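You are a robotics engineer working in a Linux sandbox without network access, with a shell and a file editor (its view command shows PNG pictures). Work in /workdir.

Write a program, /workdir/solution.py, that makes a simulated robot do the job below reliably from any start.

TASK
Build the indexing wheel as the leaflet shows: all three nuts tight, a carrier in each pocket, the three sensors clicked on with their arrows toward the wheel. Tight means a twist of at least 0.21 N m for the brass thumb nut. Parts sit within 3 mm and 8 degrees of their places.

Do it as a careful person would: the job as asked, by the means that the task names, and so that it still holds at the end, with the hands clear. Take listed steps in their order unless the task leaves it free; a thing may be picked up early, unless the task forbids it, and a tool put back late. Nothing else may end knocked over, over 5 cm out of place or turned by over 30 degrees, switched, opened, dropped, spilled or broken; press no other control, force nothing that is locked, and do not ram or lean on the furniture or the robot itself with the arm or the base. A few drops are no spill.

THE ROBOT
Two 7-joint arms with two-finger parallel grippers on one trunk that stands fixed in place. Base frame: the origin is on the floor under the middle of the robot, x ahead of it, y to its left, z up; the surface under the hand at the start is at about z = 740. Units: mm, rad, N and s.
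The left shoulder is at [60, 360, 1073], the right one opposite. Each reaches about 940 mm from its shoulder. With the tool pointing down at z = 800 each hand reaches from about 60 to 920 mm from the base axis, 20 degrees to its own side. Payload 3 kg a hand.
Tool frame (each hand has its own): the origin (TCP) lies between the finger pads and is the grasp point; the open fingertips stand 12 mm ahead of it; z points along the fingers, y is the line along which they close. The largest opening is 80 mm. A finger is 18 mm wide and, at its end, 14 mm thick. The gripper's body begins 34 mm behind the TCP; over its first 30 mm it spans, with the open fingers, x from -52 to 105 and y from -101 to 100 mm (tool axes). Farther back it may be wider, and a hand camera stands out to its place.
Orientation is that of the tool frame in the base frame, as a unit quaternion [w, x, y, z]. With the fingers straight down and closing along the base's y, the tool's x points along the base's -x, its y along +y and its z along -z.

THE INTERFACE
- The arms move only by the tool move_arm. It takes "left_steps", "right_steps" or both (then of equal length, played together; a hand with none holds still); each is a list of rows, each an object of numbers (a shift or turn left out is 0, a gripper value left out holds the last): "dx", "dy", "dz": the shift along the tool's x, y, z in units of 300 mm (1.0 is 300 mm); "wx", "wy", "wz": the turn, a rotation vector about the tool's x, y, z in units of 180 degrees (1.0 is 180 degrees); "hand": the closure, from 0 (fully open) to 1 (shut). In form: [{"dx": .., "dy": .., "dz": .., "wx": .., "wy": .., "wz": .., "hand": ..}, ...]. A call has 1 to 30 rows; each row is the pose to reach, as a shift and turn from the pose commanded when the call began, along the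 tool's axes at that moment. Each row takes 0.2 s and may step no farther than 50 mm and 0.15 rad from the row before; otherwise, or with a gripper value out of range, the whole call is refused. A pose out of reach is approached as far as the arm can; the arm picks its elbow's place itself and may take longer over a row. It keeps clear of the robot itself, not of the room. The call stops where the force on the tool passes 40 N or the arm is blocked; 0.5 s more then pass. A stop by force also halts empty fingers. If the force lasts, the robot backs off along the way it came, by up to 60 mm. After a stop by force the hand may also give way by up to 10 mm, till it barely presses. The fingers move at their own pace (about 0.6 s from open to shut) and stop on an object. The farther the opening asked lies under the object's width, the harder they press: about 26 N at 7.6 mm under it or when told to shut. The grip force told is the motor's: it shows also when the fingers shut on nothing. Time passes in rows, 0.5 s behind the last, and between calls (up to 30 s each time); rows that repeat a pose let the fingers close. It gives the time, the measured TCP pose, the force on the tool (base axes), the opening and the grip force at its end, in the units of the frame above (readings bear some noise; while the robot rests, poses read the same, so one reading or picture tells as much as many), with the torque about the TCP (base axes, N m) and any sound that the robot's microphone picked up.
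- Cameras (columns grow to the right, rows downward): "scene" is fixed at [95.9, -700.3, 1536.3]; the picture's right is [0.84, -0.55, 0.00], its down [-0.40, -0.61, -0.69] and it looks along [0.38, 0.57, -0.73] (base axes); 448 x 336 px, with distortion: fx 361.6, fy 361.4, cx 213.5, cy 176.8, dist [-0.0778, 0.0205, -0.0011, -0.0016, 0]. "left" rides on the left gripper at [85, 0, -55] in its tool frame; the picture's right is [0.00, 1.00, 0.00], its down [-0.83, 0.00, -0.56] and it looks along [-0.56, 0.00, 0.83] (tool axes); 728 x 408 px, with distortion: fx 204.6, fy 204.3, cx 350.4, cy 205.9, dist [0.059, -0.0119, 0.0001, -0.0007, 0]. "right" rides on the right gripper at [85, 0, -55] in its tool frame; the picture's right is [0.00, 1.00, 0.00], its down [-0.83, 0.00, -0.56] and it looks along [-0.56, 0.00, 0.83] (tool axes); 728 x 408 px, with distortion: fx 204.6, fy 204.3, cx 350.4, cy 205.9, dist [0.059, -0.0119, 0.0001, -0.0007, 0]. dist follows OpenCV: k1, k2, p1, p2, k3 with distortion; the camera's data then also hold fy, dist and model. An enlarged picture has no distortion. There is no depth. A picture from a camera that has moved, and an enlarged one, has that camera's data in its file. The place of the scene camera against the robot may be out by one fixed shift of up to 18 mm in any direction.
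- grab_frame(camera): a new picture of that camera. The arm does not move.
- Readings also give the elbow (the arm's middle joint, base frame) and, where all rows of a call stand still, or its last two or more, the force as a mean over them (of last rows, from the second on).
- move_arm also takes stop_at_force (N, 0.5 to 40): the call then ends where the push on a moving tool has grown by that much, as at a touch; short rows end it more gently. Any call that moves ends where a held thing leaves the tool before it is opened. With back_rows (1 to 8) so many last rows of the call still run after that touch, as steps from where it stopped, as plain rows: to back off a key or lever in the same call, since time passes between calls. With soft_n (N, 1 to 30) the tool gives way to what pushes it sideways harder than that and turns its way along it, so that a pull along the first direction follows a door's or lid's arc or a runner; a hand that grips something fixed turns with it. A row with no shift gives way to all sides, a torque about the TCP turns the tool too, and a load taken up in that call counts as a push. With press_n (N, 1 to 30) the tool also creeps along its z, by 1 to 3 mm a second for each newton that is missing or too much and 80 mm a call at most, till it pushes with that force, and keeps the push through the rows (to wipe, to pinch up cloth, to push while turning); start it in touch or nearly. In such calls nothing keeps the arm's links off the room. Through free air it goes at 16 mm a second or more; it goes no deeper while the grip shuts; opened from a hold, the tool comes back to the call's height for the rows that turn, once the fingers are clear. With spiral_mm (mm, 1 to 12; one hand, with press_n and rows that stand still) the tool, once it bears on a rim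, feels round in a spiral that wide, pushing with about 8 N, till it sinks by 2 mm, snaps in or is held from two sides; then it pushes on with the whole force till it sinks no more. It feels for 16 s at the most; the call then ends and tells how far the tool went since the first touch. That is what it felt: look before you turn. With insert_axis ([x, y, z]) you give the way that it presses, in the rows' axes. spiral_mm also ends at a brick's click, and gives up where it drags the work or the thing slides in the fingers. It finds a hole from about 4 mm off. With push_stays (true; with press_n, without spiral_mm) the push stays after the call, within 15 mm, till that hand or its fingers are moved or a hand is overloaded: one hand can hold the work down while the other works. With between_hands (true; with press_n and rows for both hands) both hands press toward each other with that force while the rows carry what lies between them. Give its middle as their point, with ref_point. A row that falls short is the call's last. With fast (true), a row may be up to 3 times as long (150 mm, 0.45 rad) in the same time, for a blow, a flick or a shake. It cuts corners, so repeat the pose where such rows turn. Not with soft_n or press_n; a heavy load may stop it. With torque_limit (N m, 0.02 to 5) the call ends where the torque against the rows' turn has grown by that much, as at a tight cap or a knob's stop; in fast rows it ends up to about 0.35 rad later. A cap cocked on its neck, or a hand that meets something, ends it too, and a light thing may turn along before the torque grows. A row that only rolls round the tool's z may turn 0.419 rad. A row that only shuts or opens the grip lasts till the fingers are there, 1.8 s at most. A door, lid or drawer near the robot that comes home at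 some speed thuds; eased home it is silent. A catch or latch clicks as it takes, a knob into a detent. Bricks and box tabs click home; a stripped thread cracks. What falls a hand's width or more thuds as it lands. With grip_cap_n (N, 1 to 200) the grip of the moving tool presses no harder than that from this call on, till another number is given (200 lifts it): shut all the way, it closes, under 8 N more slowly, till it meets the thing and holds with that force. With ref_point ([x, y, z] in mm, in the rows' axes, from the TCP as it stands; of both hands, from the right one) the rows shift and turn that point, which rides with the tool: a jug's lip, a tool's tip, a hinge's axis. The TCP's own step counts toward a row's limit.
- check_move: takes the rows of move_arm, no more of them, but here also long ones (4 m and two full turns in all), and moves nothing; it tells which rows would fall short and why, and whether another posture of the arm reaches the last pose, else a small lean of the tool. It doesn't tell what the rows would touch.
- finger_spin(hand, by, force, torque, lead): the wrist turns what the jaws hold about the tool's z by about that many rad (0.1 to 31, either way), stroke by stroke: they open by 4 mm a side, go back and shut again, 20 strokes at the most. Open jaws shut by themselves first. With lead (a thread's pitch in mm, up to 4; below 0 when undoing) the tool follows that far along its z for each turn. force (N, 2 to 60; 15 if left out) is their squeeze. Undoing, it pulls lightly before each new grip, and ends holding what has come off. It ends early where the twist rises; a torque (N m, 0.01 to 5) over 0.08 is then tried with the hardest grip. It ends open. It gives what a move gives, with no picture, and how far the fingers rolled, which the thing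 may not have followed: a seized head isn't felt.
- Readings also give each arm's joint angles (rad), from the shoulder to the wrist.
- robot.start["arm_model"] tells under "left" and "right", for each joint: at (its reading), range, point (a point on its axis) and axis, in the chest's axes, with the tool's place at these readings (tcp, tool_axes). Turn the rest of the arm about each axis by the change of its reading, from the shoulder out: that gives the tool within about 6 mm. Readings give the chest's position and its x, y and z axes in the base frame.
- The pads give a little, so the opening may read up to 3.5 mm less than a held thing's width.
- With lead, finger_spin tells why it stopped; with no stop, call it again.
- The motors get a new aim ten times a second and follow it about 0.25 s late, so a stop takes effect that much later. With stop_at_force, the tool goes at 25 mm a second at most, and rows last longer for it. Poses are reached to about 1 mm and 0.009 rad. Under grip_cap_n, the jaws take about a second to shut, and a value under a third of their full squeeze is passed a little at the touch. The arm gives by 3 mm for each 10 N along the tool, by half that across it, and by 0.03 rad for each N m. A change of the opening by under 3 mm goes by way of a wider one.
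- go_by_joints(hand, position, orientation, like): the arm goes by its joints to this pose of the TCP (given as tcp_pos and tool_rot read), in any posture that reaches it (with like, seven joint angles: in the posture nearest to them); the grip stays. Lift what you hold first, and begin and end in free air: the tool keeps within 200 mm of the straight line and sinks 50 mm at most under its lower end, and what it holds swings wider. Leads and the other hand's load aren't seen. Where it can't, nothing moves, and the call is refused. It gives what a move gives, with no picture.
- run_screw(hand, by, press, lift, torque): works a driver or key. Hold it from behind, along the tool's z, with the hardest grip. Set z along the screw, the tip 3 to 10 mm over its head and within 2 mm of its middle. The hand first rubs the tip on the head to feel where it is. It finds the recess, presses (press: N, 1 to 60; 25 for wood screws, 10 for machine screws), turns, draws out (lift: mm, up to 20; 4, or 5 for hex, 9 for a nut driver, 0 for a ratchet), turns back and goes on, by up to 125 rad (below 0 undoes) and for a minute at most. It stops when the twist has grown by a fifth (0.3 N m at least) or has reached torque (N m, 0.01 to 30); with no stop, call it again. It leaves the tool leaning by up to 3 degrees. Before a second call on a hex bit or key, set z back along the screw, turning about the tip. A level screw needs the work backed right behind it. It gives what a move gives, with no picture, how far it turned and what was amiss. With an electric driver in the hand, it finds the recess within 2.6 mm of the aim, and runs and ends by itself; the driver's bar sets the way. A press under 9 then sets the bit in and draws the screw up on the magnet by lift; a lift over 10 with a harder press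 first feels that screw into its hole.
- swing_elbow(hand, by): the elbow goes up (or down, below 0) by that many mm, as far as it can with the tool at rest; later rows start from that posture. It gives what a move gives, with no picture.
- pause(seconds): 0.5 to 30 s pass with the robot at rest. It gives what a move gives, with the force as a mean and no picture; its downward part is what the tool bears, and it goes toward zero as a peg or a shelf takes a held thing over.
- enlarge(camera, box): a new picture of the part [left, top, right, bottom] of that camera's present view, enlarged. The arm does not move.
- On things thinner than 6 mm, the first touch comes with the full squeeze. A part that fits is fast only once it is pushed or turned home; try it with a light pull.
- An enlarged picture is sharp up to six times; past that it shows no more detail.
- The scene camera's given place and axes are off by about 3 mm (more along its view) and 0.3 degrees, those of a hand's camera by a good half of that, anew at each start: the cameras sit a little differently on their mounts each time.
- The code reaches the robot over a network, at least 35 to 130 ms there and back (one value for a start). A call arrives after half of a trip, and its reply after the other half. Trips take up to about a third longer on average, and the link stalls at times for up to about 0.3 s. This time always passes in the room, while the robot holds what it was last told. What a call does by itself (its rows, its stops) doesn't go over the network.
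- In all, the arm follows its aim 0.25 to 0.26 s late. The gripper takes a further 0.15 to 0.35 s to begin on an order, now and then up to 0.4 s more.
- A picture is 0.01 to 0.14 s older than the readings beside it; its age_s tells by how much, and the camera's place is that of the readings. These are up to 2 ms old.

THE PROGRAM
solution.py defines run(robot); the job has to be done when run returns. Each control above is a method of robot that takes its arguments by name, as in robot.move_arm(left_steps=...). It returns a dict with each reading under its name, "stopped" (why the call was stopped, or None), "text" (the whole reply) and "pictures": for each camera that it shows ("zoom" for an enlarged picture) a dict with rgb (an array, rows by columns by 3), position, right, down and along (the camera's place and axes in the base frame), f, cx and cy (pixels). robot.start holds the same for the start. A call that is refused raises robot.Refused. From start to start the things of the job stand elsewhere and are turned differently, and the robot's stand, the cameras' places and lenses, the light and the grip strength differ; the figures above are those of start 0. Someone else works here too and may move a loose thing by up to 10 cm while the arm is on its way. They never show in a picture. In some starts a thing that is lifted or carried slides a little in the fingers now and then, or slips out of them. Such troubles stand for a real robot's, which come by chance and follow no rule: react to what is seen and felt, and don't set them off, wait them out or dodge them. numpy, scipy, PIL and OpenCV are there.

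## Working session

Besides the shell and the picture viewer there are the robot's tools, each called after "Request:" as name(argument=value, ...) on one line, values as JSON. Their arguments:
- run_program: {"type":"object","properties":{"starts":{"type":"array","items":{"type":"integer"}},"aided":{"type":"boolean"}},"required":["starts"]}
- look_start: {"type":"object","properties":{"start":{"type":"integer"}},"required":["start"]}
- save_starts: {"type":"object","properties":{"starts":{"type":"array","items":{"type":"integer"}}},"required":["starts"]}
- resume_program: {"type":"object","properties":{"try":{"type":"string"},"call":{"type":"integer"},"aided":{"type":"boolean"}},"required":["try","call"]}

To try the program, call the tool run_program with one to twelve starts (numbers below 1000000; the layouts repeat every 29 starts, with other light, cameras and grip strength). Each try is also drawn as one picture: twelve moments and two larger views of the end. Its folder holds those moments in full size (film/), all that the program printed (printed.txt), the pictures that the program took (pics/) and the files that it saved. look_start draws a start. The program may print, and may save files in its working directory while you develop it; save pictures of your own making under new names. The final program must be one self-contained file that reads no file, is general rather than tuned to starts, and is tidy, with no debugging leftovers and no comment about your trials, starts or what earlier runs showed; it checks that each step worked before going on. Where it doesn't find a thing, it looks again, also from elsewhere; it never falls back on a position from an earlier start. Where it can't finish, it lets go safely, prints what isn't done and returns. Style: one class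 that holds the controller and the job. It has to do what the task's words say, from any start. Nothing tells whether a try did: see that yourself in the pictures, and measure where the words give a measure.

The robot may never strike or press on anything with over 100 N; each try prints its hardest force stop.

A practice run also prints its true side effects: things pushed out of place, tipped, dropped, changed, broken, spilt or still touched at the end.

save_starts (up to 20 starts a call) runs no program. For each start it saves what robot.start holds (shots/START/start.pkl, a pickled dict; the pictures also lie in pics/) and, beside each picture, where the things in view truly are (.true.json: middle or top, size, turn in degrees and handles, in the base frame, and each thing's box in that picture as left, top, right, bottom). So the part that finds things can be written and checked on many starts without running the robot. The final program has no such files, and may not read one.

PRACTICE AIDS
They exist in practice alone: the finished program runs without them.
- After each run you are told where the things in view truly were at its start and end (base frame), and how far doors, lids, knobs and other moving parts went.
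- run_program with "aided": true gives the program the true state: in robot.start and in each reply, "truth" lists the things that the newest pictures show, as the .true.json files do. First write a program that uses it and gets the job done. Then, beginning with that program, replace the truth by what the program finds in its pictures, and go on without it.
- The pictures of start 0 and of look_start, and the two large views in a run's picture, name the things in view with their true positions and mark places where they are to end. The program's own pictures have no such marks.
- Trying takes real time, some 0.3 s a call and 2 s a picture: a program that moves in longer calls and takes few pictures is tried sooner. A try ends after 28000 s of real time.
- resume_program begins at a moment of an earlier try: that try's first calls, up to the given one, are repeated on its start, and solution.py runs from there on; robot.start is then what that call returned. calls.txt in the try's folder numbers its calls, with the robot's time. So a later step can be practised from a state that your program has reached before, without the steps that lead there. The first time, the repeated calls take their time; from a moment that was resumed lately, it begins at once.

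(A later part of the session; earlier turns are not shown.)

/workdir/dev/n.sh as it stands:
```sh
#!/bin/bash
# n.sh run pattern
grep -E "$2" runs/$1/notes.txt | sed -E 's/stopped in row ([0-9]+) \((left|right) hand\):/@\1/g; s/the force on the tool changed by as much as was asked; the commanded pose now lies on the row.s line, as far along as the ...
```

Request:
run_program(starts=[14,15,16,17,18,19,22,23,24,25,27,28])

```text
start 14: the program ran to its end; ended at 1482 s after 1068 calls; force stops 0; side effects: none; picture: runs/023_start14/film.png
truly, at the start (base frame, mm): white spacer middle [420.0, -329.0, 748.0], turned -56.0 degrees; white spacer middle [443.0, 281.0, 748.0], turned 62.0 degrees; white spacer middle [676.0, -255.0, 748.0], turned 154.0 degrees; white spacer middle [587.0, 305.0, 748.0], turned 68.0 degrees; curved guide rail middle [824.0, -253.0, 745.0], turned -71.0 degrees; curved guide rail middle [543.0, 183.0, 745.0], turned 85.0 degrees; green thrust ring middle [456.0, 360.0, 745.0], turned 164.0 degrees; purple star wheel middle [697.0, 212.0, 748.0], turned -74.0 degrees; purple star wheel middle [659.0, 410.0, 748.0], turned -92.0 degrees; steel clamp collar middle [514.0, 462.0, 744.0], turned 56.0 degrees; white test carrier middle [516.0, -277.0, 763.0], turned 135.0 degrees; white test carrier middle [723.0, -200.0, 763.0], turned -82.0 degrees; white test carrier middle [609.0, -321.0, 763.0], turned 146.0 degrees; white test carrier middle [607.0, -169.0, 763.0], turned 33.0 degrees; brass thumb nut middle [442.0, -179.0, 748.0], turned 44.0 degrees; brass thumb nut middle [406.0, 145.0, 748.0], turned -108.0 degrees
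truly, at the end (base frame, mm): white spacer middle [554.0, -46.0, 794.0], turned -41.0 degrees; white spacer middle [646.0, 87.0, 794.0], turned 91.0 degrees; white spacer middle [646.0, -47.0, 794.0], turned 168.0 degrees; white spacer middle [553.0, 87.0, 794.0], turned 37.0 degrees; curved guide rail middle [600.0, 94.0, 807.0], turned 90.0 degrees; curved guide rail middle [600.0, -54.0, 807.0], turned -90.0 degrees; green thrust ring middle [600.0, 20.0, 791.0], turned 134.0 degrees; purple star wheel middle [600.0, 20.0, 821.0], turned -92.0 degrees; purple star wheel middle [600.0, 20.0, 804.0], turned 179.0 degrees; steel clamp collar middle [599.0, 21.0, 833.0], turned -89.0 degrees; white test carrier middle [649.0, 20.0, 809.0], turned 133.0 degrees; white test carrier middle [553.0, 22.0, 809.0], turned -91.0 degrees; white test carrier middle [600.0, 69.0, 809.0], turned -169.0 degrees; white test carrier middle [600.0, -27.0, 809.0], turned 64.0 degrees; brass thumb nut middle [600.0, 20.0, 845.0], turned 171.0 degrees; brass thumb nut middle [553.0, 87.0, 820.0], turned -114.0 degrees
fitted 20 sim 1482 real 3487 ['#2SPIRAL', '#4SHIFT', '#5SHIFT', '#12REMARK', '#12TROUBLE', '#12EXAMINE', '#13SPIRAL', '#15SPIRAL', '#19SPIRAL']

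start 15: the program ran to its end; ended at 1992 s after 1355 calls; force stops 1, the hardest at 40 N; side effects: none; picture: runs/023_start15/film.png
truly, at the start (base frame, mm): white spacer middle [332.0, -230.0, 748.0], turned -114.0 degrees; white spacer middle [347.0, 25.0, 748.0], turned 72.0 degrees; white spacer middle [349.0, -325.0, 748.0], turned -40.0 degrees; white spacer middle [331.0, 109.0, 748.0], turned 167.0 degrees; curved guide rail middle [556.0, -204.0, 745.0], turned -158.0 degrees; curved guide rail middle [395.0, 201.0, 745.0], turned 159.0 degrees; green thrust ring middle [656.0, 0.0, 745.0], turned -16.0 degrees; purple star wheel middle [572.0, 220.0, 748.0], turned -83.0 degrees; purple star wheel middle [546.0, 413.0, 748.0], turned 81.0 degrees; steel clamp collar middle [300.0, 425.0, 744.0], turned -68.0 degrees; white test carrier middle [311.0, -39.0, 763.0], turned 169.0 degrees; white test carrier middle [419.0, -248.0, 763.0], turned 0.0 degrees; white test carrier middle [528.0, -352.0, 763.0], turned 162.0 degrees; white test carrier middle [664.0, -279.0, 763.0], turned 121.0 degrees; brass thumb nut middle [339.0, -126.0, 748.0], turned 32.0 degrees; brass thumb nut middle [348.0, 350.0, 748.0], turned -70.0 degrees
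truly, at the end (base frame, mm): white spacer middle [452.0, -46.0, 794.0], turned -100.0 degrees; white spacer middle [546.0, -46.0, 794.0], turned -10.0 degrees; white spacer middle [546.0, 85.0, 794.0], turned -160.0 degrees; curved guide rail middle [500.0, -54.0, 807.0], turned -90.0 degrees; curved guide rail middle [500.0, 93.0, 807.0], turned 90.0 degrees; green thrust ring middle [500.0, 19.0, 791.0], turned -100.0 degrees; purple star wheel middle [500.0, 20.0, 804.0], turned -91.0 degrees; purple star wheel middle [500.0, 20.0, 821.0], turned -1.0 degrees; steel clamp collar middle [500.0, 20.0, 833.0], turned -103.0 degrees; white test carrier middle [500.0, 68.0, 809.0], turned 169.0 degrees; white test carrier middle [547.0, 19.0, 809.0], turned 0.0 degrees; white test carrier middle [500.0, -28.0, 809.0], turned -154.0 degrees; white test carrier middle [452.0, 21.0, 809.0], turned 106.0 degrees; brass thumb nut middle [546.0, -47.0, 820.0], turned 9.0 degrees; brass thumb nut middle [500.0, 20.0, 845.0], turned 179.0 degrees; brass thumb nut middle [453.0, 86.0, 820.0], turned -173.0 degrees
fitted 20 sim 1992 real 3839 ['#2REMARK', '#7SPIRAL', '#9TROUBLE', '#9SPIRAL', '#11SHIFT', '#13SPIRAL', '#15SPIRAL', '#15AGAIN', '#15SPIRAL', '#18SHIFT', '#18EXAMINE', '#18SHIFT', '#18EXAMINE', '#18SHIFT', '#18EXAMINE', '#18SHIFT', '#18EXAMINE', '#18SHIFT', '#18EXAMINE', '#18SHIFT']

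start 16: the program ran to its end; ended at 1304 s after 957 calls; force stops 0; side effects: none; picture: runs/023_start16/film.png
truly, at the start (base frame, mm): white spacer middle [491.0, 155.0, 748.0], turned -145.0 degrees; white spacer middle [484.0, 257.0, 748.0], turned -93.0 degrees; white spacer middle [360.0, -7.0, 748.0], turned -175.0 degrees; white spacer middle [410.0, 438.0, 748.0], turned 103.0 degrees; curved guide rail middle [348.0, -382.0, 745.0], turned -149.0 degrees; curved guide rail middle [370.0, 209.0, 745.0], turned -172.0 degrees; green thrust ring middle [433.0, 390.0, 745.0], turned -80.0 degrees; purple star wheel middle [638.0, 238.0, 748.0], turned -80.0 degrees; purple star wheel middle [652.0, 399.0, 748.0], turned -10.0 degrees; steel clamp collar middle [540.0, 188.0, 744.0], turned 48.0 degrees; white test carrier middle [449.0, -374.0, 763.0], turned -58.0 degrees; white test carrier middle [633.0, -280.0, 763.0], turned 98.0 degrees; white test carrier middle [589.0, -149.0, 763.0], turned 25.0 degrees; white test carrier middle [526.0, -157.0, 763.0], turned 90.0 degrees; brass thumb nut middle [418.0, -129.0, 748.0], turned 73.0 degrees; brass thumb nut middle [548.0, 348.0, 748.0], turned 70.0 degrees
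truly, at the end (base frame, mm): white spacer middle [596.0, -46.0, 794.0], turned -146.0 degrees; white spacer middle [596.0, 85.0, 794.0], turned -80.0 degrees; white spacer middle [503.0, -46.0, 794.0], turned -146.0 degrees; white spacer middle [504.0, 87.0, 794.0], turned -3.0 degrees; curved guide rail middle [550.0, -54.0, 807.0], turned -90.0 degrees; curved guide rail middle [549.0, 94.0, 807.0], turned 90.0 degrees; green thrust ring middle [549.0, 20.0, 791.0], turned -125.0 degrees; purple star wheel middle [549.0, 20.0, 804.0], turned -92.0 degrees; purple star wheel middle [549.0, 20.0, 821.0], turned -92.0 degrees; steel clamp collar middle [550.0, 19.0, 833.0], turned 28.0 degrees; white test carrier middle [597.0, 19.0, 809.0], turned -45.0 degrees; white test carrier middle [502.0, 21.0, 809.0], turned 82.0 degrees; white test carrier middle [550.0, -27.0, 809.0], turned 55.0 degrees; white test carrier middle [550.0, 67.0, 809.0], turned 153.0 degrees; brass thumb nut middle [549.0, 20.0, 845.0], turned 0.0 degrees; brass thumb nut middle [503.0, 87.0, 820.0], turned 12.0 degrees
fitted 20 sim 1304 real 3145 ['#5SHIFT', '#13SPIRAL', '#14SPIRAL', '#17SPIRAL', '#18SHIFT', '#18EXAMINE', '#19SPIRAL']

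start 17: the program ran to its end; ended at 883 s after 648 calls; force stops 0; side effects: none; picture: runs/023_start17/film.png
truly, at the start (base frame, mm): white spacer middle [588.0, -114.0, 748.0], turned 37.0 degrees; white spacer middle [391.0, 275.0, 748.0], turned -120.0 degrees; white spacer middle [406.0, -136.0, 748.0], turned 97.0 degrees; white spacer middle [537.0, 169.0, 748.0], turned 177.0 degrees; curved guide rail middle [303.0, -222.0, 745.0], turned -72.0 degrees; curved guide rail middle [432.0, 171.0, 745.0], turned -87.0 degrees; green thrust ring middle [300.0, 292.0, 745.0], turned 10.0 degrees; purple star wheel middle [585.0, 283.0, 748.0], turned -89.0 degrees; purple star wheel middle [439.0, 400.0, 748.0], turned 72.0 degrees; steel clamp collar middle [468.0, 290.0, 744.0], turned -135.0 degrees; white test carrier middle [289.0, -1.0, 763.0], turned 79.0 degrees; white test carrier middle [467.0, -262.0, 763.0], turned 173.0 degrees; white test carrier middle [384.0, -302.0, 763.0], turned -112.0 degrees; white test carrier middle [610.0, -339.0, 763.0], turned -150.0 degrees; brass thumb nut middle [499.0, -131.0, 748.0], turned 79.0 degrees; brass thumb nut middle [282.0, 69.0, 748.0], turned -142.0 degrees
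truly, at the end (base frame, mm): white spacer middle [496.0, -46.0, 794.0], turned 143.0 degrees; white spacer middle [496.0, 85.0, 794.0], turned -90.0 degrees; white spacer middle [404.0, 86.0, 794.0], turned 81.0 degrees; white spacer middle [403.0, -46.0, 794.0], turned 86.0 degrees; curved guide rail middle [450.0, 94.0, 807.0], turned 90.0 degrees; curved guide rail middle [449.0, -54.0, 807.0], turned -91.0 degrees; purple star wheel middle [449.0, 20.0, 821.0], turned -90.0 degrees; purple star wheel middle [450.0, 20.0, 804.0], turned 0.0 degrees; steel clamp collar middle [450.0, 19.0, 834.0], turned -157.0 degrees; white test carrier middle [289.0, -1.0, 763.0], turned 79.0 degrees; white test carrier middle [467.0, -262.0, 763.0], turned 173.0 degrees; white test carrier middle [384.0, -302.0, 763.0], turned -112.0 degrees; white test carrier middle [610.0, -339.0, 763.0], turned -150.0 degrees; brass thumb nut middle [495.0, -47.0, 820.0], turned 62.0 degrees; brass thumb nut middle [403.0, 86.0, 820.0], turned -180.0 degrees; brass thumb nut middle [301.0, 453.0, 748.0], turned -155.0 degrees
Stopped: no hand can get at the nut. Not done: nut, carrier, carrier, carrier, carrier, sensor, sensor, scanner
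fitted 12 sim 883 real 2113 ['#5SHIFT', '#5SHIFT', '#10SPIRAL', '#12SKEW', '#12TROUBLE', '#12SKEW', '#12TROUBLE', '#12SKEW', '#12TROUBLE', '#12SKEW', '#12TROUBLE', '#12SKEW', '#12TROUBLE', '#12SKEW', '#12TROUBLE', '#12SKEW', '#12TROUBLE', '#12SKEW', '#12TROUBLE', '#12SKEW']

start 18: the program ran to its end; ended at 1224 s after 896 calls; force stops 0; side effects: none; picture: runs/023_start18/film.png
truly, at the start (base frame, mm): white spacer middle [669.0, -268.0, 748.0], turned 92.0 degrees; white spacer middle [444.0, 212.0, 748.0], turned -154.0 degrees; white spacer middle [437.0, 1.0, 748.0], turned -15.0 degrees; white spacer middle [419.0, -120.0, 748.0], turned -133.0 degrees; curved guide rail middle [519.0, -359.0, 745.0], turned -39.0 degrees; curved guide rail middle [415.0, 328.0, 745.0], turned 11.0 degrees; green thrust ring middle [529.0, 249.0, 745.0], turned 13.0 degrees; purple star wheel middle [695.0, 210.0, 748.0], turned -71.0 degrees; purple star wheel middle [685.0, 380.0, 748.0], turned 49.0 degrees; steel clamp collar middle [552.0, 387.0, 744.0], turned -138.0 degrees; white test carrier middle [799.0, -268.0, 763.0], turned -110.0 degrees; white test carrier middle [721.0, -231.0, 763.0], turned -180.0 degrees; white test carrier middle [403.0, -183.0, 763.0], turned 73.0 degrees; white test carrier middle [665.0, -155.0, 763.0], turned -29.0 degrees; brass thumb nut middle [544.0, -190.0, 748.0], turned -44.0 degrees; brass thumb nut middle [403.0, 139.0, 748.0], turned -68.0 degrees
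truly, at the end (base frame, mm): white spacer middle [647.0, -47.0, 794.0], turned 121.0 degrees; white spacer middle [647.0, 86.0, 794.0], turned -124.0 degrees; white spacer middle [554.0, 87.0, 794.0], turned -61.0 degrees; white spacer middle [553.0, -47.0, 794.0], turned -149.0 degrees; curved guide rail middle [600.0, -54.0, 807.0], turned -90.0 degrees; curved guide rail middle [600.0, 94.0, 807.0], turned 90.0 degrees; green thrust ring middle [600.0, 20.0, 791.0], turned -3.0 degrees; purple star wheel middle [600.0, 20.0, 821.0], turned -92.0 degrees; purple star wheel middle [600.0, 20.0, 804.0], turned -1.0 degrees; steel clamp collar middle [600.0, 20.0, 833.0], turned 171.0 degrees; white test carrier middle [552.0, 19.0, 809.0], turned -125.0 degrees; white test carrier middle [601.0, -28.0, 809.0], turned -150.0 degrees; white test carrier middle [648.0, 19.0, 809.0], turned 58.0 degrees; white test carrier middle [600.0, 68.0, 809.0], turned -1.0 degrees; brass thumb nut middle [646.0, -47.0, 820.0], turned -62.0 degrees; brass thumb nut middle [554.0, 86.0, 820.0], turned -88.0 degrees
fitted 20 sim 1224 real 2861 ['#14SPIRAL', '#15SPIRAL', '#19SPIRAL']

start 19: the program ran to its end; ended at 396 s after 298 calls; force stops 0; side effects: none; picture: runs/023_start19/film.png
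truly, at the start (base frame, mm): white spacer middle [565.0, -207.0, 748.0], turned -89.0 degrees; white spacer middle [460.0, 355.0, 748.0], turned -90.0 degrees; white spacer middle [314.0, -35.0, 748.0], turned 10.0 degrees; white spacer middle [390.0, 464.0, 748.0], turned 172.0 degrees; curved guide rail middle [445.0, -440.0, 745.0], turned 64.0 degrees; curved guide rail middle [656.0, 18.0, 745.0], turned 179.0 degrees; green thrust ring middle [326.0, 25.0, 745.0], turned 168.0 degrees; purple star wheel middle [583.0, 215.0, 748.0], turned -60.0 degrees; purple star wheel middle [582.0, 410.0, 748.0], turned -76.0 degrees; steel clamp collar middle [300.0, 372.0, 744.0], turned -121.0 degrees; white test carrier middle [514.0, -280.0, 763.0], turned -137.0 degrees; white test carrier middle [390.0, -191.0, 763.0], turned 177.0 degrees; white test carrier middle [465.0, -210.0, 763.0], turned -167.0 degrees; white test carrier middle [648.0, -162.0, 763.0], turned -132.0 degrees; brass thumb nut middle [550.0, -440.0, 748.0], turned 94.0 degrees; brass thumb nut middle [447.0, 225.0, 748.0], turned -118.0 degrees
truly, at the end (base frame, mm): white spacer middle [546.0, -47.0, 794.0], turned -61.0 degrees; white spacer middle [546.0, 87.0, 794.0], turned -67.0 degrees; white spacer middle [453.0, -46.0, 794.0], turned -53.0 degrees; white spacer middle [454.0, 86.0, 794.0], turned 56.0 degrees; curved guide rail middle [500.0, 94.0, 807.0], turned 90.0 degrees; curved guide rail middle [656.0, 18.0, 745.0], turned 179.0 degrees; green thrust ring middle [326.0, 25.0, 745.0], turned 168.0 degrees; purple star wheel middle [583.0, 215.0, 748.0], turned -60.0 degrees; purple star wheel middle [582.0, 410.0, 748.0], turned -76.0 degrees; steel clamp collar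 middle [300.0, 372.0, 744.0], turned -121.0 degrees; white test carrier middle [514.0, -280.0, 763.0], turned -137.0 degrees; white test carrier middle [390.0, -191.0, 763.0], turned 177.0 degrees; white test carrier middle [465.0, -210.0, 763.0], turned -167.0 degrees; white test carrier middle [648.0, -162.0, 763.0], turned -132.0 degrees; brass thumb nut middle [550.0, -440.0, 748.0], turned 94.0 degrees; brass thumb nut middle [447.0, 225.0, 748.0], turned -118.0 degrees
Stopped: no hand can get at the rail. Not done: rail, nut, nut, ring, wheel, wheel, collar, nut, carrier, carrier, carrier, carrier, sensor, sensor, scanner
fitted 5 sim 396 real 1154 ['#1TROUBLE', '#3REMARK', '#3TROUBLE', '#5SKEW', '#5TROUBLE', '#5SKEW', '#5TROUBLE', '#5SKEW', '#5TROUBLE', '#5SKEW', '#5TROUBLE', '#5SKEW', '#5TROUBLE', '#5SKEW', '#5TROUBLE', '#5SKEW', '#5TROUBLE', '#5SKEW', '#5TROUBLE', '#5SKEW']

start 22: the program ran to its end; ended at 1326 s after 981 calls; force stops 0; side effects: none; picture: runs/023_start22/film.png
truly, at the start (base frame, mm): white spacer middle [580.0, -328.0, 748.0], turned 25.0 degrees; white spacer middle [406.0, -80.0, 748.0], turned -79.0 degrees; white spacer middle [705.0, -255.0, 748.0], turned -44.0 degrees; white spacer middle [476.0, 436.0, 748.0], turned -72.0 degrees; curved guide rail middle [452.0, -131.0, 745.0], turned -92.0 degrees; curved guide rail middle [588.0, 248.0, 745.0], turned 131.0 degrees; green thrust ring middle [515.0, 378.0, 745.0], turned -78.0 degrees; purple star wheel middle [747.0, 275.0, 748.0], turned -6.0 degrees; purple star wheel middle [721.0, 421.0, 748.0], turned 67.0 degrees; steel clamp collar middle [453.0, 368.0, 744.0], turned -136.0 degrees; white test carrier middle [497.0, -262.0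, 763.0], turned 34.0 degrees; white test carrier middle [620.0, -456.0, 763.0], turned -92.0 degrees; white test carrier middle [755.0, -151.0, 763.0], turned -30.0 degrees; white test carrier middle [441.0, -377.0, 763.0], turned 152.0 degrees; brass thumb nut middle [615.0, -216.0, 748.0], turned 67.0 degrees; brass thumb nut middle [398.0, 431.0, 748.0], turned 150.0 degrees
truly, at the end (base frame, mm): white spacer middle [647.0, -47.0, 794.0], turned 25.0 degrees; white spacer middle [553.0, -47.0, 794.0], turned -95.0 degrees; white spacer middle [554.0, 86.0, 794.0], turned -15.0 degrees; white spacer middle [646.0, 87.0, 794.0], turned -133.0 degrees; curved guide rail middle [600.0, -54.0, 807.0], turned -90.0 degrees; curved guide rail middle [600.0, 94.0, 807.0], turned 90.0 degrees; green thrust ring middle [600.0, 21.0, 791.0], turned -124.0 degrees; purple star wheel middle [600.0, 20.0, 821.0], turned -1.0 degrees; purple star wheel middle [600.0, 20.0, 804.0], turned 89.0 degrees; steel clamp collar middle [601.0, 20.0, 833.0], turned -141.0 degrees; white test carrier middle [600.0, 67.0, 809.0], turned 65.0 degrees; white test carrier middle [600.0, -28.0, 809.0], turned -31.0 degrees; white test carrier middle [552.0, 20.0, 809.0], turned -45.0 degrees; white test carrier middle [649.0, 21.0, 809.0], turned 171.0 degrees; brass thumb nut middle [553.0, 87.0, 820.0], turned 72.0 degrees; brass thumb nut middle [646.0, -46.0, 820.0], turned 107.0 degrees
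fitted 20 sim 1326 real 3082 ['#7TROUBLE', '#9REMARK', '#9TROUBLE', '#10SPIRAL', '#11TROUBLE', '#11TROUBLE', '#11TROUBLE', '#11SPIRAL', '#13SPIRAL', '#17SPIRAL', '#19SPIRAL']

start 23: the program ran to its end; ended at 1219 s after 906 calls; force stops 1, the hardest at 40 N; side effects: none; picture: runs/023_start23/film.png
truly, at the start (base frame, mm): white spacer middle [405.0, -48.0, 748.0], turned 12.0 degrees; white spacer middle [487.0, 219.0, 748.0], turned 5.0 degrees; white spacer middle [430.0, -335.0, 748.0], turned -27.0 degrees; white spacer middle [472.0, -151.0, 748.0], turned 78.0 degrees; curved guide rail middle [640.0, -189.0, 745.0], turned 58.0 degrees; curved guide rail middle [478.0, 418.0, 745.0], turned -74.0 degrees; green thrust ring middle [359.0, 30.0, 745.0], turned 76.0 degrees; purple star wheel middle [668.0, 214.0, 748.0], turned -60.0 degrees; purple star wheel middle [673.0, 399.0, 748.0], turned 128.0 degrees; steel clamp collar middle [367.0, 106.0, 744.0], turned -27.0 degrees; white test carrier middle [600.0, -467.0, 763.0], turned -136.0 degrees; white test carrier middle [483.0, -412.0, 763.0], turned -50.0 degrees; white test carrier middle [365.0, -276.0, 763.0], turned -151.0 degrees; white test carrier middle [363.0, -185.0, 763.0], turned -24.0 degrees; brass thumb nut middle [423.0, -120.0, 748.0], turned -100.0 degrees; brass thumb nut middle [538.0, 214.0, 748.0], turned -141.0 degrees
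truly, at the end (base frame, mm): white spacer middle [596.0, -47.0, 794.0], turned 103.0 degrees; white spacer middle [596.0, 85.0, 794.0], turned 50.0 degrees; white spacer middle [503.0, -47.0, 794.0], turned 25.0 degrees; white spacer middle [504.0, 86.0, 794.0], turned 98.0 degrees; curved guide rail middle [550.0, -54.0, 807.0], turned -90.0 degrees; curved guide rail middle [550.0, 94.0, 807.0], turned 90.0 degrees; purple star wheel middle [550.0, 20.0, 821.0], turned -91.0 degrees; purple star wheel middle [550.0, 20.0, 804.0], turned 89.0 degrees; steel clamp collar middle [549.0, 20.0, 833.0], turned -28.0 degrees; white test carrier middle [502.0, 20.0, 809.0], turned -121.0 degrees; white test carrier middle [550.0, -28.0, 809.0], turned 10.0 degrees; white test carrier middle [598.0, 20.0, 809.0], turned -152.0 degrees; white test carrier middle [549.0, 68.0, 809.0], turned -10.0 degrees; brass thumb nut middle [596.0, -47.0, 820.0], turned -104.0 degrees; brass thumb nut middle [550.0, 20.0, 845.0], turned 117.0 degrees; brass thumb nut middle [503.0, 86.0, 820.0], turned 124.0 degrees
fitted 20 sim 1218 real 3029 ['#6REMARK', '#12SPIRAL', '#13SPIRAL', '#13AGAIN', '#13SPIRAL']

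start 24: the program ran to its end; ended at 1390 s after 1021 calls; force stops 0; side effects: none; picture: runs/023_start24/film.png
truly, at the start (base frame, mm): white spacer middle [363.0, -365.0, 748.0], turned -118.0 degrees; white spacer middle [267.0, 360.0, 748.0], turned -142.0 degrees; white spacer middle [578.0, -278.0, 748.0], turned 170.0 degrees; white spacer middle [297.0, 123.0, 748.0], turned 29.0 degrees; curved guide rail middle [358.0, -290.0, 745.0], turned 100.0 degrees; curved guide rail middle [257.0, 17.0, 745.0], turned 2.0 degrees; green thrust ring middle [294.0, 212.0, 745.0], turned -169.0 degrees; purple star wheel middle [538.0, 222.0, 748.0], turned -82.0 degrees; purple star wheel middle [598.0, 388.0, 748.0], turned -64.0 degrees; steel clamp collar middle [333.0, 367.0, 744.0], turned -72.0 degrees; white test carrier middle [483.0, -259.0, 763.0], turned 58.0 degrees; white test carrier middle [542.0, -439.0, 763.0], turned -98.0 degrees; white test carrier middle [237.0, -116.0, 763.0], turned -86.0 degrees; white test carrier middle [370.0, -202.0, 763.0], turned 66.0 degrees; brass thumb nut middle [482.0, -155.0, 748.0], turned 150.0 degrees; brass thumb nut middle [415.0, 234.0, 748.0], turned -19.0 degrees
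truly, at the end (base frame, mm): white spacer middle [495.0, -47.0, 794.0], turned -147.0 degrees; white spacer middle [497.0, 85.0, 794.0], turned 58.0 degrees; curved guide rail middle [449.0, -54.0, 807.0], turned -91.0 degrees; curved guide rail middle [450.0, 94.0, 807.0], turned 89.0 degrees; purple star wheel middle [449.0, 20.0, 804.0], turned -92.0 degrees; purple star wheel middle [449.0, 20.0, 821.0], turned -92.0 degrees; white test carrier middle [450.0, 69.0, 809.0], turned 105.0 degrees; white test carrier middle [448.0, -27.0, 809.0], turned -39.0 degrees; white test carrier middle [402.0, 22.0, 809.0], turned -12.0 degrees; white test carrier middle [497.0, 18.0, 809.0], turned 50.0 degrees; brass thumb nut middle [495.0, -47.0, 820.0], turned 123.0 degrees; brass thumb nut middle [449.0, 20.0, 845.0], turned -122.0 degrees; brass thumb nut middle [404.0, 87.0, 820.0], turned 36.0 degrees; orange photo eye middle [356.0, 52.0, 802.0], turned -91.0 degrees; orange photo eye middle [355.0, -8.0, 802.0], turned -91.0 degrees; barcode reader head middle [547.0, 19.0, 847.0], turned -91.0 degrees
fitted 20 sim 1390 real 3468 ['#5AGAIN', '#5AGAIN', '#13SPIRAL', '#14SPIRAL', '#15SPIRAL']

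start 25: the program ran to its end; ended at 1770 s after 1185 calls; force stops 1, the hardest at 40 N; side effects: none; picture: runs/023_start25/film.png
truly, at the start (base frame, mm): white spacer middle [395.0, 148.0, 748.0], turned -86.0 degrees; white spacer middle [388.0, 32.0, 748.0], turned -167.0 degrees; white spacer middle [386.0, -30.0, 748.0], turned -129.0 degrees; white spacer middle [382.0, 91.0, 748.0], turned 85.0 degrees; curved guide rail middle [418.0, -148.0, 745.0], turned 98.0 degrees; curved guide rail middle [489.0, 214.0, 745.0], turned 29.0 degrees; green thrust ring middle [487.0, 388.0, 745.0], turned -29.0 degrees; purple star wheel middle [649.0, 233.0, 748.0], turned -172.0 degrees; purple star wheel middle [616.0, 382.0, 748.0], turned 179.0 degrees; steel clamp collar middle [806.0, 340.0, 744.0], turned 92.0 degrees; white test carrier middle [543.0, -274.0, 763.0], turned -62.0 degrees; white test carrier middle [662.0, -312.0, 763.0], turned 78.0 degrees; white test carrier middle [368.0, -272.0, 763.0], turned -58.0 degrees; white test carrier middle [438.0, -268.0, 763.0], turned -145.0 degrees; brass thumb nut middle [406.0, -358.0, 748.0], turned 62.0 degrees; brass thumb nut middle [377.0, 339.0, 748.0], turned -86.0 degrees
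truly, at the end (base frame, mm): white spacer middle [596.0, 86.0, 794.0], turned -42.0 degrees; white spacer middle [595.0, -46.0, 794.0], turned 103.0 degrees; white spacer middle [503.0, 87.0, 794.0], turned -174.0 degrees; white spacer middle [502.0, -46.0, 794.0], turned 114.0 degrees; curved guide rail middle [549.0, -53.0, 807.0], turned -91.0 degrees; curved guide rail middle [550.0, 94.0, 807.0], turned 89.0 degrees; green thrust ring middle [549.0, 21.0, 791.0], turned -74.0 degrees; purple star wheel middle [549.0, 20.0, 821.0], turned 177.0 degrees; purple star wheel middle [549.0, 21.0, 804.0], turned 178.0 degrees; steel clamp collar middle [548.0, 20.0, 833.0], turned 60.0 degrees; white test carrier middle [548.0, -28.0, 809.0], turned -32.0 degrees; white test carrier middle [501.0, 21.0, 809.0], turned 77.0 degrees; white test carrier middle [597.0, 20.0, 809.0], turned -59.0 degrees; white test carrier middle [549.0, 68.0, 809.0], turned -115.0 degrees; brass thumb nut middle [595.0, -46.0, 820.0], turned 62.0 degrees; brass thumb nut middle [549.0, 20.0, 845.0], turned 147.0 degrees
fitted 20 sim 1770 real 3612 ['#13SPIRAL', '#14SPIRAL', '#17SPIRAL', '#18SHIFT', '#18EXAMINE', '#18SHIFT', '#18EXAMINE', '#18SHIFT', '#18EXAMINE', '#18SHIFT', '#18EXAMINE', '#18SHIFT', '#18EXAMINE', '#18SHIFT', '#18EXAMINE', '#18SHIFT', '#18EXAMINE', '#18SHIFT', '#18EXAMINE']

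start 27: the program ran to its end; ended at 1255 s after 949 calls; force stops 0; side effects: none; picture: runs/023_start27/film.png
truly, at the start (base frame, mm): white spacer middle [415.0, -112.0, 748.0], turned -22.0 degrees; white spacer middle [396.0, 321.0, 748.0], turned 120.0 degrees; white spacer middle [450.0, -184.0, 748.0], turned 96.0 degrees; white spacer middle [546.0, 311.0, 748.0], turned 143.0 degrees; curved guide rail middle [548.0, -171.0, 745.0], turned 159.0 degrees; curved guide rail middle [447.0, 235.0, 745.0], turned 83.0 degrees; green thrust ring middle [331.0, 127.0, 745.0], turned 18.0 degrees; purple star wheel middle [595.0, 210.0, 748.0], turned -70.0 degrees; purple star wheel middle [702.0, 376.0, 748.0], turned 67.0 degrees; steel clamp collar middle [473.0, 410.0, 744.0], turned -101.0 degrees; white test carrier middle [333.0, -3.0, 763.0], turned -165.0 degrees; white test carrier middle [577.0, -354.0, 763.0], turned -139.0 degrees; white test carrier middle [675.0, 60.0, 763.0], turned -176.0 degrees; white test carrier middle [603.0, -275.0, 763.0], turned 155.0 degrees; brass thumb nut middle [341.0, -112.0, 748.0], turned -108.0 degrees; brass thumb nut middle [348.0, 226.0, 748.0], turned 134.0 degrees
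truly, at the end (base frame, mm): white spacer middle [453.0, 87.0, 794.0], turned -22.0 degrees; white spacer middle [546.0, 86.0, 794.0], turned 150.0 degrees; white spacer middle [453.0, -45.0, 794.0], turned 80.0 degrees; white spacer middle [546.0, -45.0, 794.0], turned 113.0 degrees; curved guide rail middle [500.0, -53.0, 807.0], turned -90.0 degrees; curved guide rail middle [500.0, 94.0, 807.0], turned 90.0 degrees; green thrust ring middle [500.0, 20.0, 791.0], turned -26.0 degrees; purple star wheel middle [500.0, 20.0, 804.0], turned -91.0 degrees; purple star wheel middle [500.0, 20.0, 821.0], turned -1.0 degrees; steel clamp collar middle [500.0, 21.0, 833.0], turned -152.0 degrees; white test carrier middle [548.0, 20.0, 809.0], turned 180.0 degrees; white test carrier middle [500.0, 68.0, 809.0], turned -93.0 degrees; white test carrier middle [452.0, 20.0, 809.0], turned -161.0 degrees; white test carrier middle [500.0, -27.0, 809.0], turned -175.0 degrees; brass thumb nut middle [500.0, 20.0, 845.0], turned -174.0 degrees; brass thumb nut middle [453.0, 87.0, 820.0], turned 105.0 degrees
fitted 20 sim 1255 real 2969 ['#6REMARK', '#6TROUBLE', '#6EXAMINE', '#10SPIRAL', '#13SPIRAL', '#13AGAIN', '#13SPIRAL']

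start 28: the program ran to its end; ended at 569 s after 374 calls; force stops 0; side effects: none; picture: runs/023_start28/film.png
truly, at the start (base frame, mm): white spacer middle [638.0, -278.0, 748.0], turned 177.0 degrees; white spacer middle [387.0, 266.0, 748.0], turned 41.0 degrees; white spacer middle [350.0, -29.0, 748.0], turned -48.0 degrees; white spacer middle [329.0, 454.0, 748.0], turned -71.0 degrees; curved guide rail middle [390.0, -444.0, 745.0], turned 93.0 degrees; curved guide rail middle [378.0, 204.0, 745.0], turned -74.0 degrees; green thrust ring middle [442.0, 333.0, 745.0], turned -68.0 degrees; purple star wheel middle [549.0, 231.0, 748.0], turned -88.0 degrees; purple star wheel middle [599.0, 402.0, 748.0], turned -172.0 degrees; steel clamp collar middle [305.0, 106.0, 744.0], turned 15.0 degrees; white test carrier middle [419.0, -194.0, 763.0], turned 67.0 degrees; white test carrier middle [311.0, -336.0, 763.0], turned -24.0 degrees; white test carrier middle [492.0, -337.0, 763.0], turned 18.0 degrees; white test carrier middle [701.0, -215.0, 763.0], turned 2.0 degrees; brass thumb nut middle [295.0, -35.0, 748.0], turned -24.0 degrees; brass thumb nut middle [353.0, 392.0, 748.0], turned -105.0 degrees
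truly, at the end (base frame, mm): white spacer middle [453.0, -47.0, 794.0], turned 159.0 degrees; white spacer middle [546.0, 87.0, 794.0], turned 69.0 degrees; white spacer middle [547.0, -47.0, 794.0], turned 41.0 degrees; white spacer middle [574.0, 390.0, 753.0], turned -25.0 degrees; curved guide rail middle [390.0, -444.0, 745.0], turned 93.0 degrees; curved guide rail middle [378.0, 204.0, 745.0], turned -74.0 degrees; green thrust ring middle [442.0, 333.0, 745.0], turned -68.0 degrees; purple star wheel middle [549.0, 231.0, 748.0], turned -88.0 degrees; purple star wheel middle [599.0, 402.0, 748.0], turned -172.0 degrees; steel clamp collar middle [305.0, 106.0, 744.0], turned 15.0 degrees; white test carrier middle [419.0, -194.0, 763.0], turned 67.0 degrees; white test carrier middle [311.0, -336.0, 763.0], turned -24.0 degrees; white test carrier middle [492.0, -337.0, 763.0], turned 18.0 degrees; white test carrier middle [701.0, -215.0, 763.0], turned 2.0 degrees; brass thumb nut middle [295.0, -35.0, 748.0], turned -24.0 degrees; brass thumb nut middle [353.0, 392.0, 748.0], turned -105.0 degrees
Stopped: the spacer is no longer where it was. Not done: spacer, rail, rail, nut, nut, ring, wheel, wheel, collar, nut, carrier, carrier, carrier, carrier, sensor, sensor, scanner
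fitted 3 sim 569 real 1355 ['#2SPIRAL', '#3SHIFT', '#3TROUBLE', '#3TROUBLE', '#3TROUBLE', '#3TROUBLE', '#3TROUBLE', '#3TROUBLE', '#3TROUBLE', '#3TROUBLE', '#3TROUBLE', '#3TROUBLE', '#3TROUBLE', '#3TROUBLE', '#3TROUBLE', '#3GAVEUP']
```

```bash
cd /workdir; dev/n.sh 023_start28 '#3 ' 400 | head -14; dev/n.sh 023_start28 '#0 stock' 700;  for s in 14 15 19 22 23 25 27; do echo == $s; dev/n.sh 023_start$s 'REMARK|TROUBLE' 230 | grep -v "no hand"; done
```

```text
c162 v40 #3 SHIFT spacer 9.31 left lean 0.30 0.30 [575. 389.97 740. ] 1.00
c170 v41 #3 pick spacer left [329.78 454.28] [-0.14 -0.5 ] 0.98
c173 v41 #3 grip 16.50 17.92 [-0.74 -0.98 -0.22]
c175 v42 #3 hold [ 0.33 0.17 -0.47] [0.61 4.5 0. ] 0.98
c189 v43 #3 stock 15 [('spacer', [575.0, 391.0]), ('carrier', [311.0, -337.0]), ('carrier', [419.0, -195.0]), ('nut', [353.0, 392.0]), ('nut', [431.0, 412.0]), ('collar', [305.0, 107.0]), ('carrier', [701.0, -215.0]), ('carrier', [492.0, -337.0]), ('nut', [295.0, -35.0]), ('rail', [389.0, -437.0]), ('ring', [443.0, 333.0]), ('sensor', [603.0, -224.0]), ('scanner', [541.0, -236.0]), ('rail', [380.0
c189 v43 #3 plan spacer left 7.88 -0.79 -1.57
c191 v43 #3 settle 0.51 [0.3 0.32 0.35] [0.48 0.3 0.18] 267.20
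c196 v44 #3 pick spacer left [574.88 390.84] [-1.07 0.05] 0.32
c196 v44 #3 TROUBLE the spacer is no longer where it was [575.9 391.9 811.5]
c204 v45 #3 stock 15 [('spacer', [575.0, 391.0]), ('carrier', [311.0, -337.0]), ('carrier', [419.0, -195.0]), ('nut', [353.0, 392.0]), ('nut', [431.0, 412.0]), ('collar', [305.0, 107.0]), ('carrier', [701.0, -215.0]), ('carrier', [492.0, -337.0]), ('nut', [295.0, -35.0]), ('rail', [389.0, -437.0]), ('ring', [443.0, 333.0]), ('sensor', [603.0, -224.0]), ('scanner', [541.0, -236.0]), ('rail', [380.0
c204 v45 #3 plan spacer left 12.94 -0.26 -0.79
c210 v46 #3 pick spacer left [575.03 391.04] [-1.23 -0.4 ] 0.27
c210 v46 #3 TROUBLE the spacer is no longer where it was [575.4 389.1 808.6]
c218 v47 #3 stock 15 [('spacer', [575.0, 391.0]), ('ring', [443.0, 333.0]), ('carrier', [311.0, -337.0]), ('carrier', [419.0, -195.0]), ('nut', [353.0, 392.0]), ('nut', [431.0, 412.0]), ('collar', [305.0, 107.0]), ('carrier', [701.0, -215.0]), ('carrier', [492.0, -337.0]), ('nut', [295.0, -35.0]), ('rail', [389.0, -437.0]), ('sensor', [603.0, -224.0]), ('scanner', [541.0, -236.0]), ('rail', [380.0
c75 v22 #0 stock 18 [('spacer', [330.0, 454.0]), ('carrier', [311.0, -337.0]), ('carrier', [419.0, -195.0]), ('nut', [353.0, 392.0]), ('nut', [431.0, 412.0]), ('collar', [305.0, 107.0]), ('carrier', [701.0, -215.0]), ('carrier', [492.0, -337.0]), ('spacer', [388.0, 266.0]), ('nut', [295.0, -35.0]), ('spacer', [638.0, -279.0]), ('spacer', [350.0, -30.0]), ('rail', [389.0, -437.0]), ('ring', [443.0, 333.0]), ('sensor', [603.0, -224.0]), ('scanner', [541.0, -236.0]), ('rail', [380.0, 197.0]), ('sensor', [485.0, -174.0])]
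== 14
c623 v102 #12 REMARK @8 the held thing left the tool @8 the held thing left the tool
c623 v102 #12 TROUBLE the nut slipped out of the fingers [527.5 -83. 889.5]
== 15
c156 v39 #2 REMARK @1 the force on the tool passed its limit at 40 N (the readings are from after the stop) stops so far: 1, the hardest at 40 N | @1 the force on the tool passed its limit at 40 N (the readings are from after the 
c486 v77 #9 TROUBLE something keeps the fingers from the wheel [541.4 414.3 764.8]
== 19
c115 v29 #1 TROUBLE the fingers missed the spacer [314. -33.8 754.2]
c189 v44 #3 REMARK @14 the held thing left the tool heard: thud | @14 the held thing left the tool
c189 v44 #3 TROUBLE the spacer slipped out of the fingers [430.4 239.5 889.7]
== 22
c353 v65 #7 TROUBLE something keeps the fingers from the nut [499.8 249.3 768.1]
c500 v80 #9 REMARK @8 the held thing left the tool @8 the held thing left the tool
c500 v80 #9 TROUBLE the wheel slipped out of the fingers [707.2 211.7 893.8]
c588 v96 #11 TROUBLE something keeps the fingers from the collar [449.3 367.1 753.3]
c603 v98 #11 TROUBLE something keeps the fingers from the collar [456.8 369.4 759.5]
c618 v100 #11 TROUBLE something keeps the fingers from the collar [456.7 370.2 758.3]
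== 23
c258 v59 #6 REMARK @1 the force on the tool passed its limit at 40 N (the readings are from after the stop) stops so far: 1, the hardest at 40 N | @1 the force on the tool passed its limit at 40 N (the readings are from after the 
== 25
== 27
c261 v60 #6 REMARK @7 the held thing left the tool @7 the held thing left the tool
c261 v60 #6 TROUBLE the nut slipped out of the fingers [397.3 -69.8 889.7]
```

```bash
cd /workdir && dev/n.sh 023_start25 '#1[89] (SHIFT|plan|pick|EXAM)' 250 | cut -c1-200| head -40; grep -h around runs/023*/notes.txt
```

```text
c829 v130 #18 SHIFT sensor 4.27 right lean -0.00 -0.00 [ 435. -348.98 740. ] 1.00
c833 v131 #18 pick sensor right [ 734.82 -229.81] [0.09 0.3 ] 0.81
c862 v136 #18 EXAMINE sensor [ 434.54 -347.71 740. ] 3 [ 434.82 -348.04 772. ] [((0.8), [-0.0, 0.0, -1.0], [0.0, -0.0]), ((0.8), [-0.0, 0.0, -1.0], [-0.0, 0.0]), ((0.79), [0.0, 0.0, 1.0], [0.0, 0.0]),
c862 v136 #18 SHIFT sensor 3.31 right lean -0.00 -0.00 [ 455. -328.98 772. ] -1.00
c866 v137 #18 pick sensor right [ 434.82 -348.04] [-0.23 -0.05] 0.83
c896 v142 #18 EXAMINE sensor [ 454.38 -327.32 740. ] 4 [ 454.37 -327.59 772. ] [((0.81), [-0.0, 0.0, -1.0], [0.0, 0.0]), ((0.81), [-0.0, 0.0, -1.0], [-0.0, -0.0]), ((0.78), [0.0, 0.0, 1.0], [0.0, 0.0]
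c896 v142 #18 SHIFT sensor 10.67 right lean -0.52 0.78 [ 450.87 -349.67 754.48] -0.12
c901 v143 #18 pick sensor right [ 454.37 -327.59] [-0.33 0.05] 0.81
c929 v147 #18 EXAMINE sensor [ 432.3 -349.37 740. ] 3 [ 417.02 -348.51 750.7 ] [((0.8), [-1.0, 0.0, 0.0], [1.0, -0.0]), ((0.78), [1.0, 0.0, 0.0], [-1.0, 0.0]), ((0.78), [-1.0, 0.0, 0.0], [-1.0, 0.0]),
c929 v147 #18 SHIFT sensor 15.48 right lean 0.78 -0.52 [ 436.93 -349.06 741.29] 0.99
c933 v148 #18 pick sensor right [ 417.02 -348.51] [0.11 0.36] 0.96
c966 v153 #18 EXAMINE sensor [ 437.85 -348.86 740. ] 4 [ 437.94 -349.25 772. ] [((0.81), [-0.0, 0.0, -1.0], [-0.0, 0.0]), ((0.81), [0.0, 0.0, 1.0], [0.0, 0.0]), ((0.8), [-0.0, 0.0, -1.0], [0.0, -0.0])
c966 v153 #18 SHIFT sensor 20.18 right lean -0.52 0.78 [ 450.87 -349.59 754.48] -0.12
c974 v154 #18 pick sensor right [ 437.94 -349.25] [-0.97 -0.09] 0.89
c1006 v158 #18 EXAMINE sensor [ 431.44 -348.91 740. ] 3 [ 447.21 -349.37 750.7 ] [((0.72), [1.0, 0.0, 0.0], [-1.0, 0.0]), ((0.71), [-1.0, 0.0, 0.0], [1.0, -0.0]), ((0.71), [-1.0, 0.0, 0.0], [-1.0, 0.0
c1006 v158 #18 SHIFT sensor 19.23 right lean -0.00 -0.00 [ 419.01 -348.4 750.7 ] 0.00
c1011 v159 #18 pick sensor right [ 447.21 -349.37] [-0.53 0.29] 0.78
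c1043 v164 #18 EXAMINE sensor [ 435.16 -349.75 740. ] 4 [ 451.57 -350.19 750.7 ] [((0.79), [-1.0, 0.0, 0.0], [-1.0, 0.0]), ((0.72), [1.0, 0.0, 0.0], [-1.0, 0.0]), ((0.71), [-1.0, 0.0, 0.0], [1.0, -0.0
c1043 v164 #18 SHIFT sensor 24.24 right lean -0.00 -0.00 [ 419.01 -348.41 750.7 ] 0.00
c1047 v165 #18 pick sensor right [ 451.57 -350.19] [0.17 0.14] 0.89
c1081 v170 #18 EXAMINE sensor [ 435.45 -348.92 740. ] 4 [ 419.36 -347.86 750.7 ] [((0.77), [-1.0, 0.0, 0.0], [1.0, -0.0]), ((0.74), [-1.0, 0.0, 0.0], [-1.0, 0.0]), ((0.74), [1.0, 0.0, 0.0], [-1.0, 0.0
c1081 v170 #18 SHIFT sensor 40.46 right lean 0.78 -0.52 [ 436.93 -349.05 741.29] 0.99
c1085 v171 #18 pick sensor right [ 419.36 -347.86] [-0.08 0.34] 0.83
c1118 v176 #18 EXAMINE sensor [ 437.71 -348.42 740. ] 4 [ 438.15 -348.67 740. ] [((0.82), [0.0, 0.0, 1.0], [0.0, 0.0]), ((0.81), [-0.0, 0.0, -1.0], [-0.0, 0.0]), ((0.81), [-0.0, 0.0, -1.0], [0.0, -0.0
c1118 v176 #18 plan sensor right 29.85 3.10 -0.01
c1124 v177 #18 pick sensor right [ 438.15 -348.67] [-0.25 -0.06] 0.89
c1151 v182 #19 plan scanner right 5.41 1.91 1.56
c1155 v183 #19 pick scanner right [ 645.88 -145.1 ] [0.75 0.57] 0.79
c75 v22 t93 #0 around [189.  30.] 0.00 540.00 -680.00
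c75 v22 t86 #0 around [201.   0.] 0.00 540.00 -680.00
c75 v22 t89 #0 around [219.  36.] 0.00 540.00 -680.00
c75 v22 t86 #0 around [210. -36.] -0.02 542.00 -680.00
c75 v22 t92 #0 around [198.   9.] 0.08 540.00 -682.00
c75 v22 t87 #0 around [207.  48.] 0.02 542.00 -680.00
c75 v22 t84 #0 around [213. -36.] 0.00 540.00 -678.00
c75 v22 t89 #0 around [216. -75.] 0.00 542.00 -682.00
c75 v22 t91 #0 around [213. -18.] -0.04 540.00 -680.00
c75 v22 t94 #0 around [210.  15.] 0.06 540.00 -680.00
c75 v22 t85 #0 around [216.  33.] 0.00 540.00 -680.00
c75 v22 t93 #0 around [201.  45.] 0.08 542.00 -682.00
```

```bash
cd /workdir && cat dev/calls.py; python3 dev/calls.py 023_start15 left 152 158; python3 dev/calls.py 023_start15 right 152 158; dev/n.sh 023_start15 '#2 (plan|pick|grip|hold)'; dev/n.sh 023_start23 '#6 (plan|pick|grip|hold)'; python3 dev/calls.py 023_start23 right 254 260;  dev/n.sh 023_start22 '#11 (plan|pick|grip|hold)'; python3 dev/calls.py 023_start22 left 584 588;  python3 dev/calls.py 023_start22 left 600 603
```

```text
import sys,pickle,numpy as np
np.set_printoptions(precision=2,suppress=True,linewidth=200)
L=pickle.load(open(f'runs/{sys.argv[1]}/log.pkl','rb')); h=sys.argv[2]
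last=None
for i in range(int(sys.argv[3]),min(int(sys.argv[4]),len(L['calls']))+1):
    c,a,r,t=L['calls'][i-1]
    if c=='enlarge' or h+'_tcp_pos' not in r: continue
    if len(sys.argv)>5 and last is not None and np.linalg.norm(np.subtract(r[h+'_tcp_pos'],last))<float(sys.argv[5]): continue
    last=r[h+'_tcp_pos']
    print(i,c[:4],a.get(h+'_steps',''),r[h+'_tcp_pos'],np.array(r[h+'_joint angles']),np.round(r[h+'_elbow']),r[h+'_width'],(r['stopped'] or '')[:40])
152 move 7 [546.4, -44.0, 831.3] [ 0.38  0.62  0.34  1.88 -0.31  0.7  -0.67] [ 278.  242. 1284.] 16.9 
153 move 10 [546.5, -44.8, 798.6] [ 0.39  0.69  0.31  1.87 -0.34  0.65 -0.66] [ 292.  236. 1267.] 16.9 
154 paus  [546.4, -44.8, 798.6] [ 0.39  0.69  0.31  1.87 -0.34  0.65 -0.66] [ 292.  236. 1267.] 16.9 
156 move 1 [544.9, -44.0, 798.5] [ 0.39  0.68  0.31  1.87 -0.34  0.64 -0.65] [ 292.  236. 1267.] 24.0 stopped in row 1 (left hand): the force 
157 move 7 [545.5, -44.1, 819.2] [ 0.38  0.64  0.33  1.88 -0.33  0.68 -0.67] [ 283.  240. 1279.] 24.0 
158 move 2 [544.9, -43.9, 890.6] [ 0.34  0.51  0.38  1.89 -0.26  0.79 -0.7 ] [ 257.  258. 1313.] 24.0 
152 move  [660.3, -349.8, 1219.9] [-0.02  0.13  0.04  1.52 -0.    1.49  0.02] [ 184. -360. 1375.] 23.8 
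153 move  [660.2, -349.8, 1220.0] [-0.02  0.13  0.04  1.52 -0.    1.49  0.02] [ 184. -360. 1375.] 23.8 
154 paus  [660.1, -349.8, 1220.0] [-0.02  0.13  0.04  1.52 -0.    1.49  0.02] [ 184. -360. 1375.] 23.8 
156 move  [660.1, -349.8, 1220.0] [-0.02  0.13  0.04  1.52 -0.    1.49  0.02] [ 184. -360. 1375.] 23.8 stopped in row 1 (left hand): the force 
157 move  [660.2, -349.8, 1219.9] [-0.02  0.13  0.04  1.52 -0.    1.49  0.02] [ 184. -360. 1375.] 23.8 
158 move  [660.4, -349.8, 1219.9] [-0.02  0.13  0.04  1.52 -0.    1.49  0.02] [ 184. -360. 1375.] 23.8 
c131 v34 #2 plan spacer left 9.80 -2.09 -1.57
c137 v35 #2 pick spacer left [ 348.58 -324.14] [ 0.24 -0.55] 1.00
c140 v35 #2 grip 16.90 17.92 [ 0.78 1.59 -1.7 ]
c142 v36 #2 hold [0.01 0.17 0.02] [ 1.72 -1.38 0. ] 0.96
c150 v38 #2 hold [ 0.04 0. -0.01] [0.06 1.07 0. ] 0.98
c155 v39 #2 hold [ 0.32 -0.03 -0.2 ] [ 0.98 -1.64 0.06] 0.79
c251 v58 #6 plan nut right 4.38 1.07 1.31
c255 v59 #6 pick nut right [ 422.3 -119.18] [ 0.24 -0.22] 0.90
c258 v59 #6 grip 27.10 29 [ 0.36 -0.3 -0.1 ]
c260 v60 #6 hold [ 1.05 -0.01 0.22] [ 3.73 10.31 -6.4 ] 0.83
c268 v62 #6 hold [-0.38 0.04 0.1 ] [ -1.55 -12.63 -27.69] 0.89
c273 v63 #6 hold [-0.01 0.01 0.08] [ -0.25 4.29 -43.5 ] 0.96
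254 paus  [421.5, -119.7, 811.5] [ 0.52  0.24  0.05  2.61 -0.04  0.29 -0.45] [ 191. -280. 1363.] 41.2 
256 move 13 [422.8, -119.5, 760.3] [ 0.53  0.4   0.04  2.56 -0.09  0.17 -0.48] [ 230. -256. 1330.] 41.2 
257 move 5 [422.9, -119.7, 755.9] [ 0.53  0.42  0.04  2.56 -0.09  0.16 -0.48] [ 234. -257. 1328.] 41.2 
258 move 1 [422.8, -119.7, 756.2] [ 0.53  0.42  0.04  2.56 -0.09  0.16 -0.48] [ 234. -254. 1330.] 27.1 stopped in row 1 (right hand): the force
259 paus  [422.7, -119.8, 756.2] [ 0.53  0.42  0.04  2.56 -0.09  0.16 -0.48] [ 234. -254. 1330.] 27.1 
c581 v95 #11 plan collar left 4.31 -1.05 -1.57
c587 v96 #11 pick collar left [452.84 367.71] [ 0.39 -0.11] 0.95
c596 v97 #11 plan collar left 9.35 -0.52 -1.57
c602 v98 #11 pick collar left [453.17 367.62] [-0.21 0.08] 0.97
c611 v99 #11 plan collar left 14.40 -0.00 -0.78
c617 v100 #11 pick collar left [452.39 367.93] [ 0.77 -0.18] 0.95
c626 v101 #11 plan collar left 19.41 -1.57 -1.57
c632 v102 #11 pick collar left [452.88 367.44] [0.09 0.08] 0.95
c635 v102 #11 grip 26.80 27.90 [-0.77 1.08 0.3 ]
c637 v103 #11 hold [ 0.14 0.18 -0.34] [-0.37 -1.52 0. ] 1.00
c645 v105 #11 hold [-0. -0. 0.03] [1.07 3.04 0. ] 0.96
c651 v106 #11 hold [ 0.08 -0.02 -0.11] [-0.61 -2.08 0. ] 0.86
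584 move 2 [451.0, 366.2, 883.1] [ 0.22 -0.09 -0.24  2.76 -0.05  0.47 -1.02] [ 117.  371. 1393.] 39.9 
585 move 2 [448.5, 365.1, 804.5] [ 0.21  0.18 -0.18  2.75  0.15  0.21 -1.17] [ 200.  346. 1369.] 39.9 
586 paus  [448.6, 365.1, 804.5] [ 0.21  0.18 -0.18  2.75  0.15  0.21 -1.16] [ 200.  346. 1369.] 39.9 
588 move 13 [449.3, 367.1, 753.3] [ 0.12  0.38 -0.07  2.69  0.3   0.08 -1.29] [ 253.  342. 1339.] 39.9 
600 move 2 [447.4, 365.3, 804.9] [ 0.17  0.18 -0.16  2.75  0.13  0.22 -0.63] [ 198.  348. 1366.] 39.7 
601 paus  [447.3, 365.3, 804.9] [ 0.17  0.18 -0.16  2.75  0.13  0.22 -0.63] [ 198.  348. 1366.] 39.7 
603 move 12 [456.8, 369.4, 759.5] [ 0.12  0.36 -0.08  2.68  0.27  0.11 -0.74] [ 247.  343. 1340.] 39.7 
```

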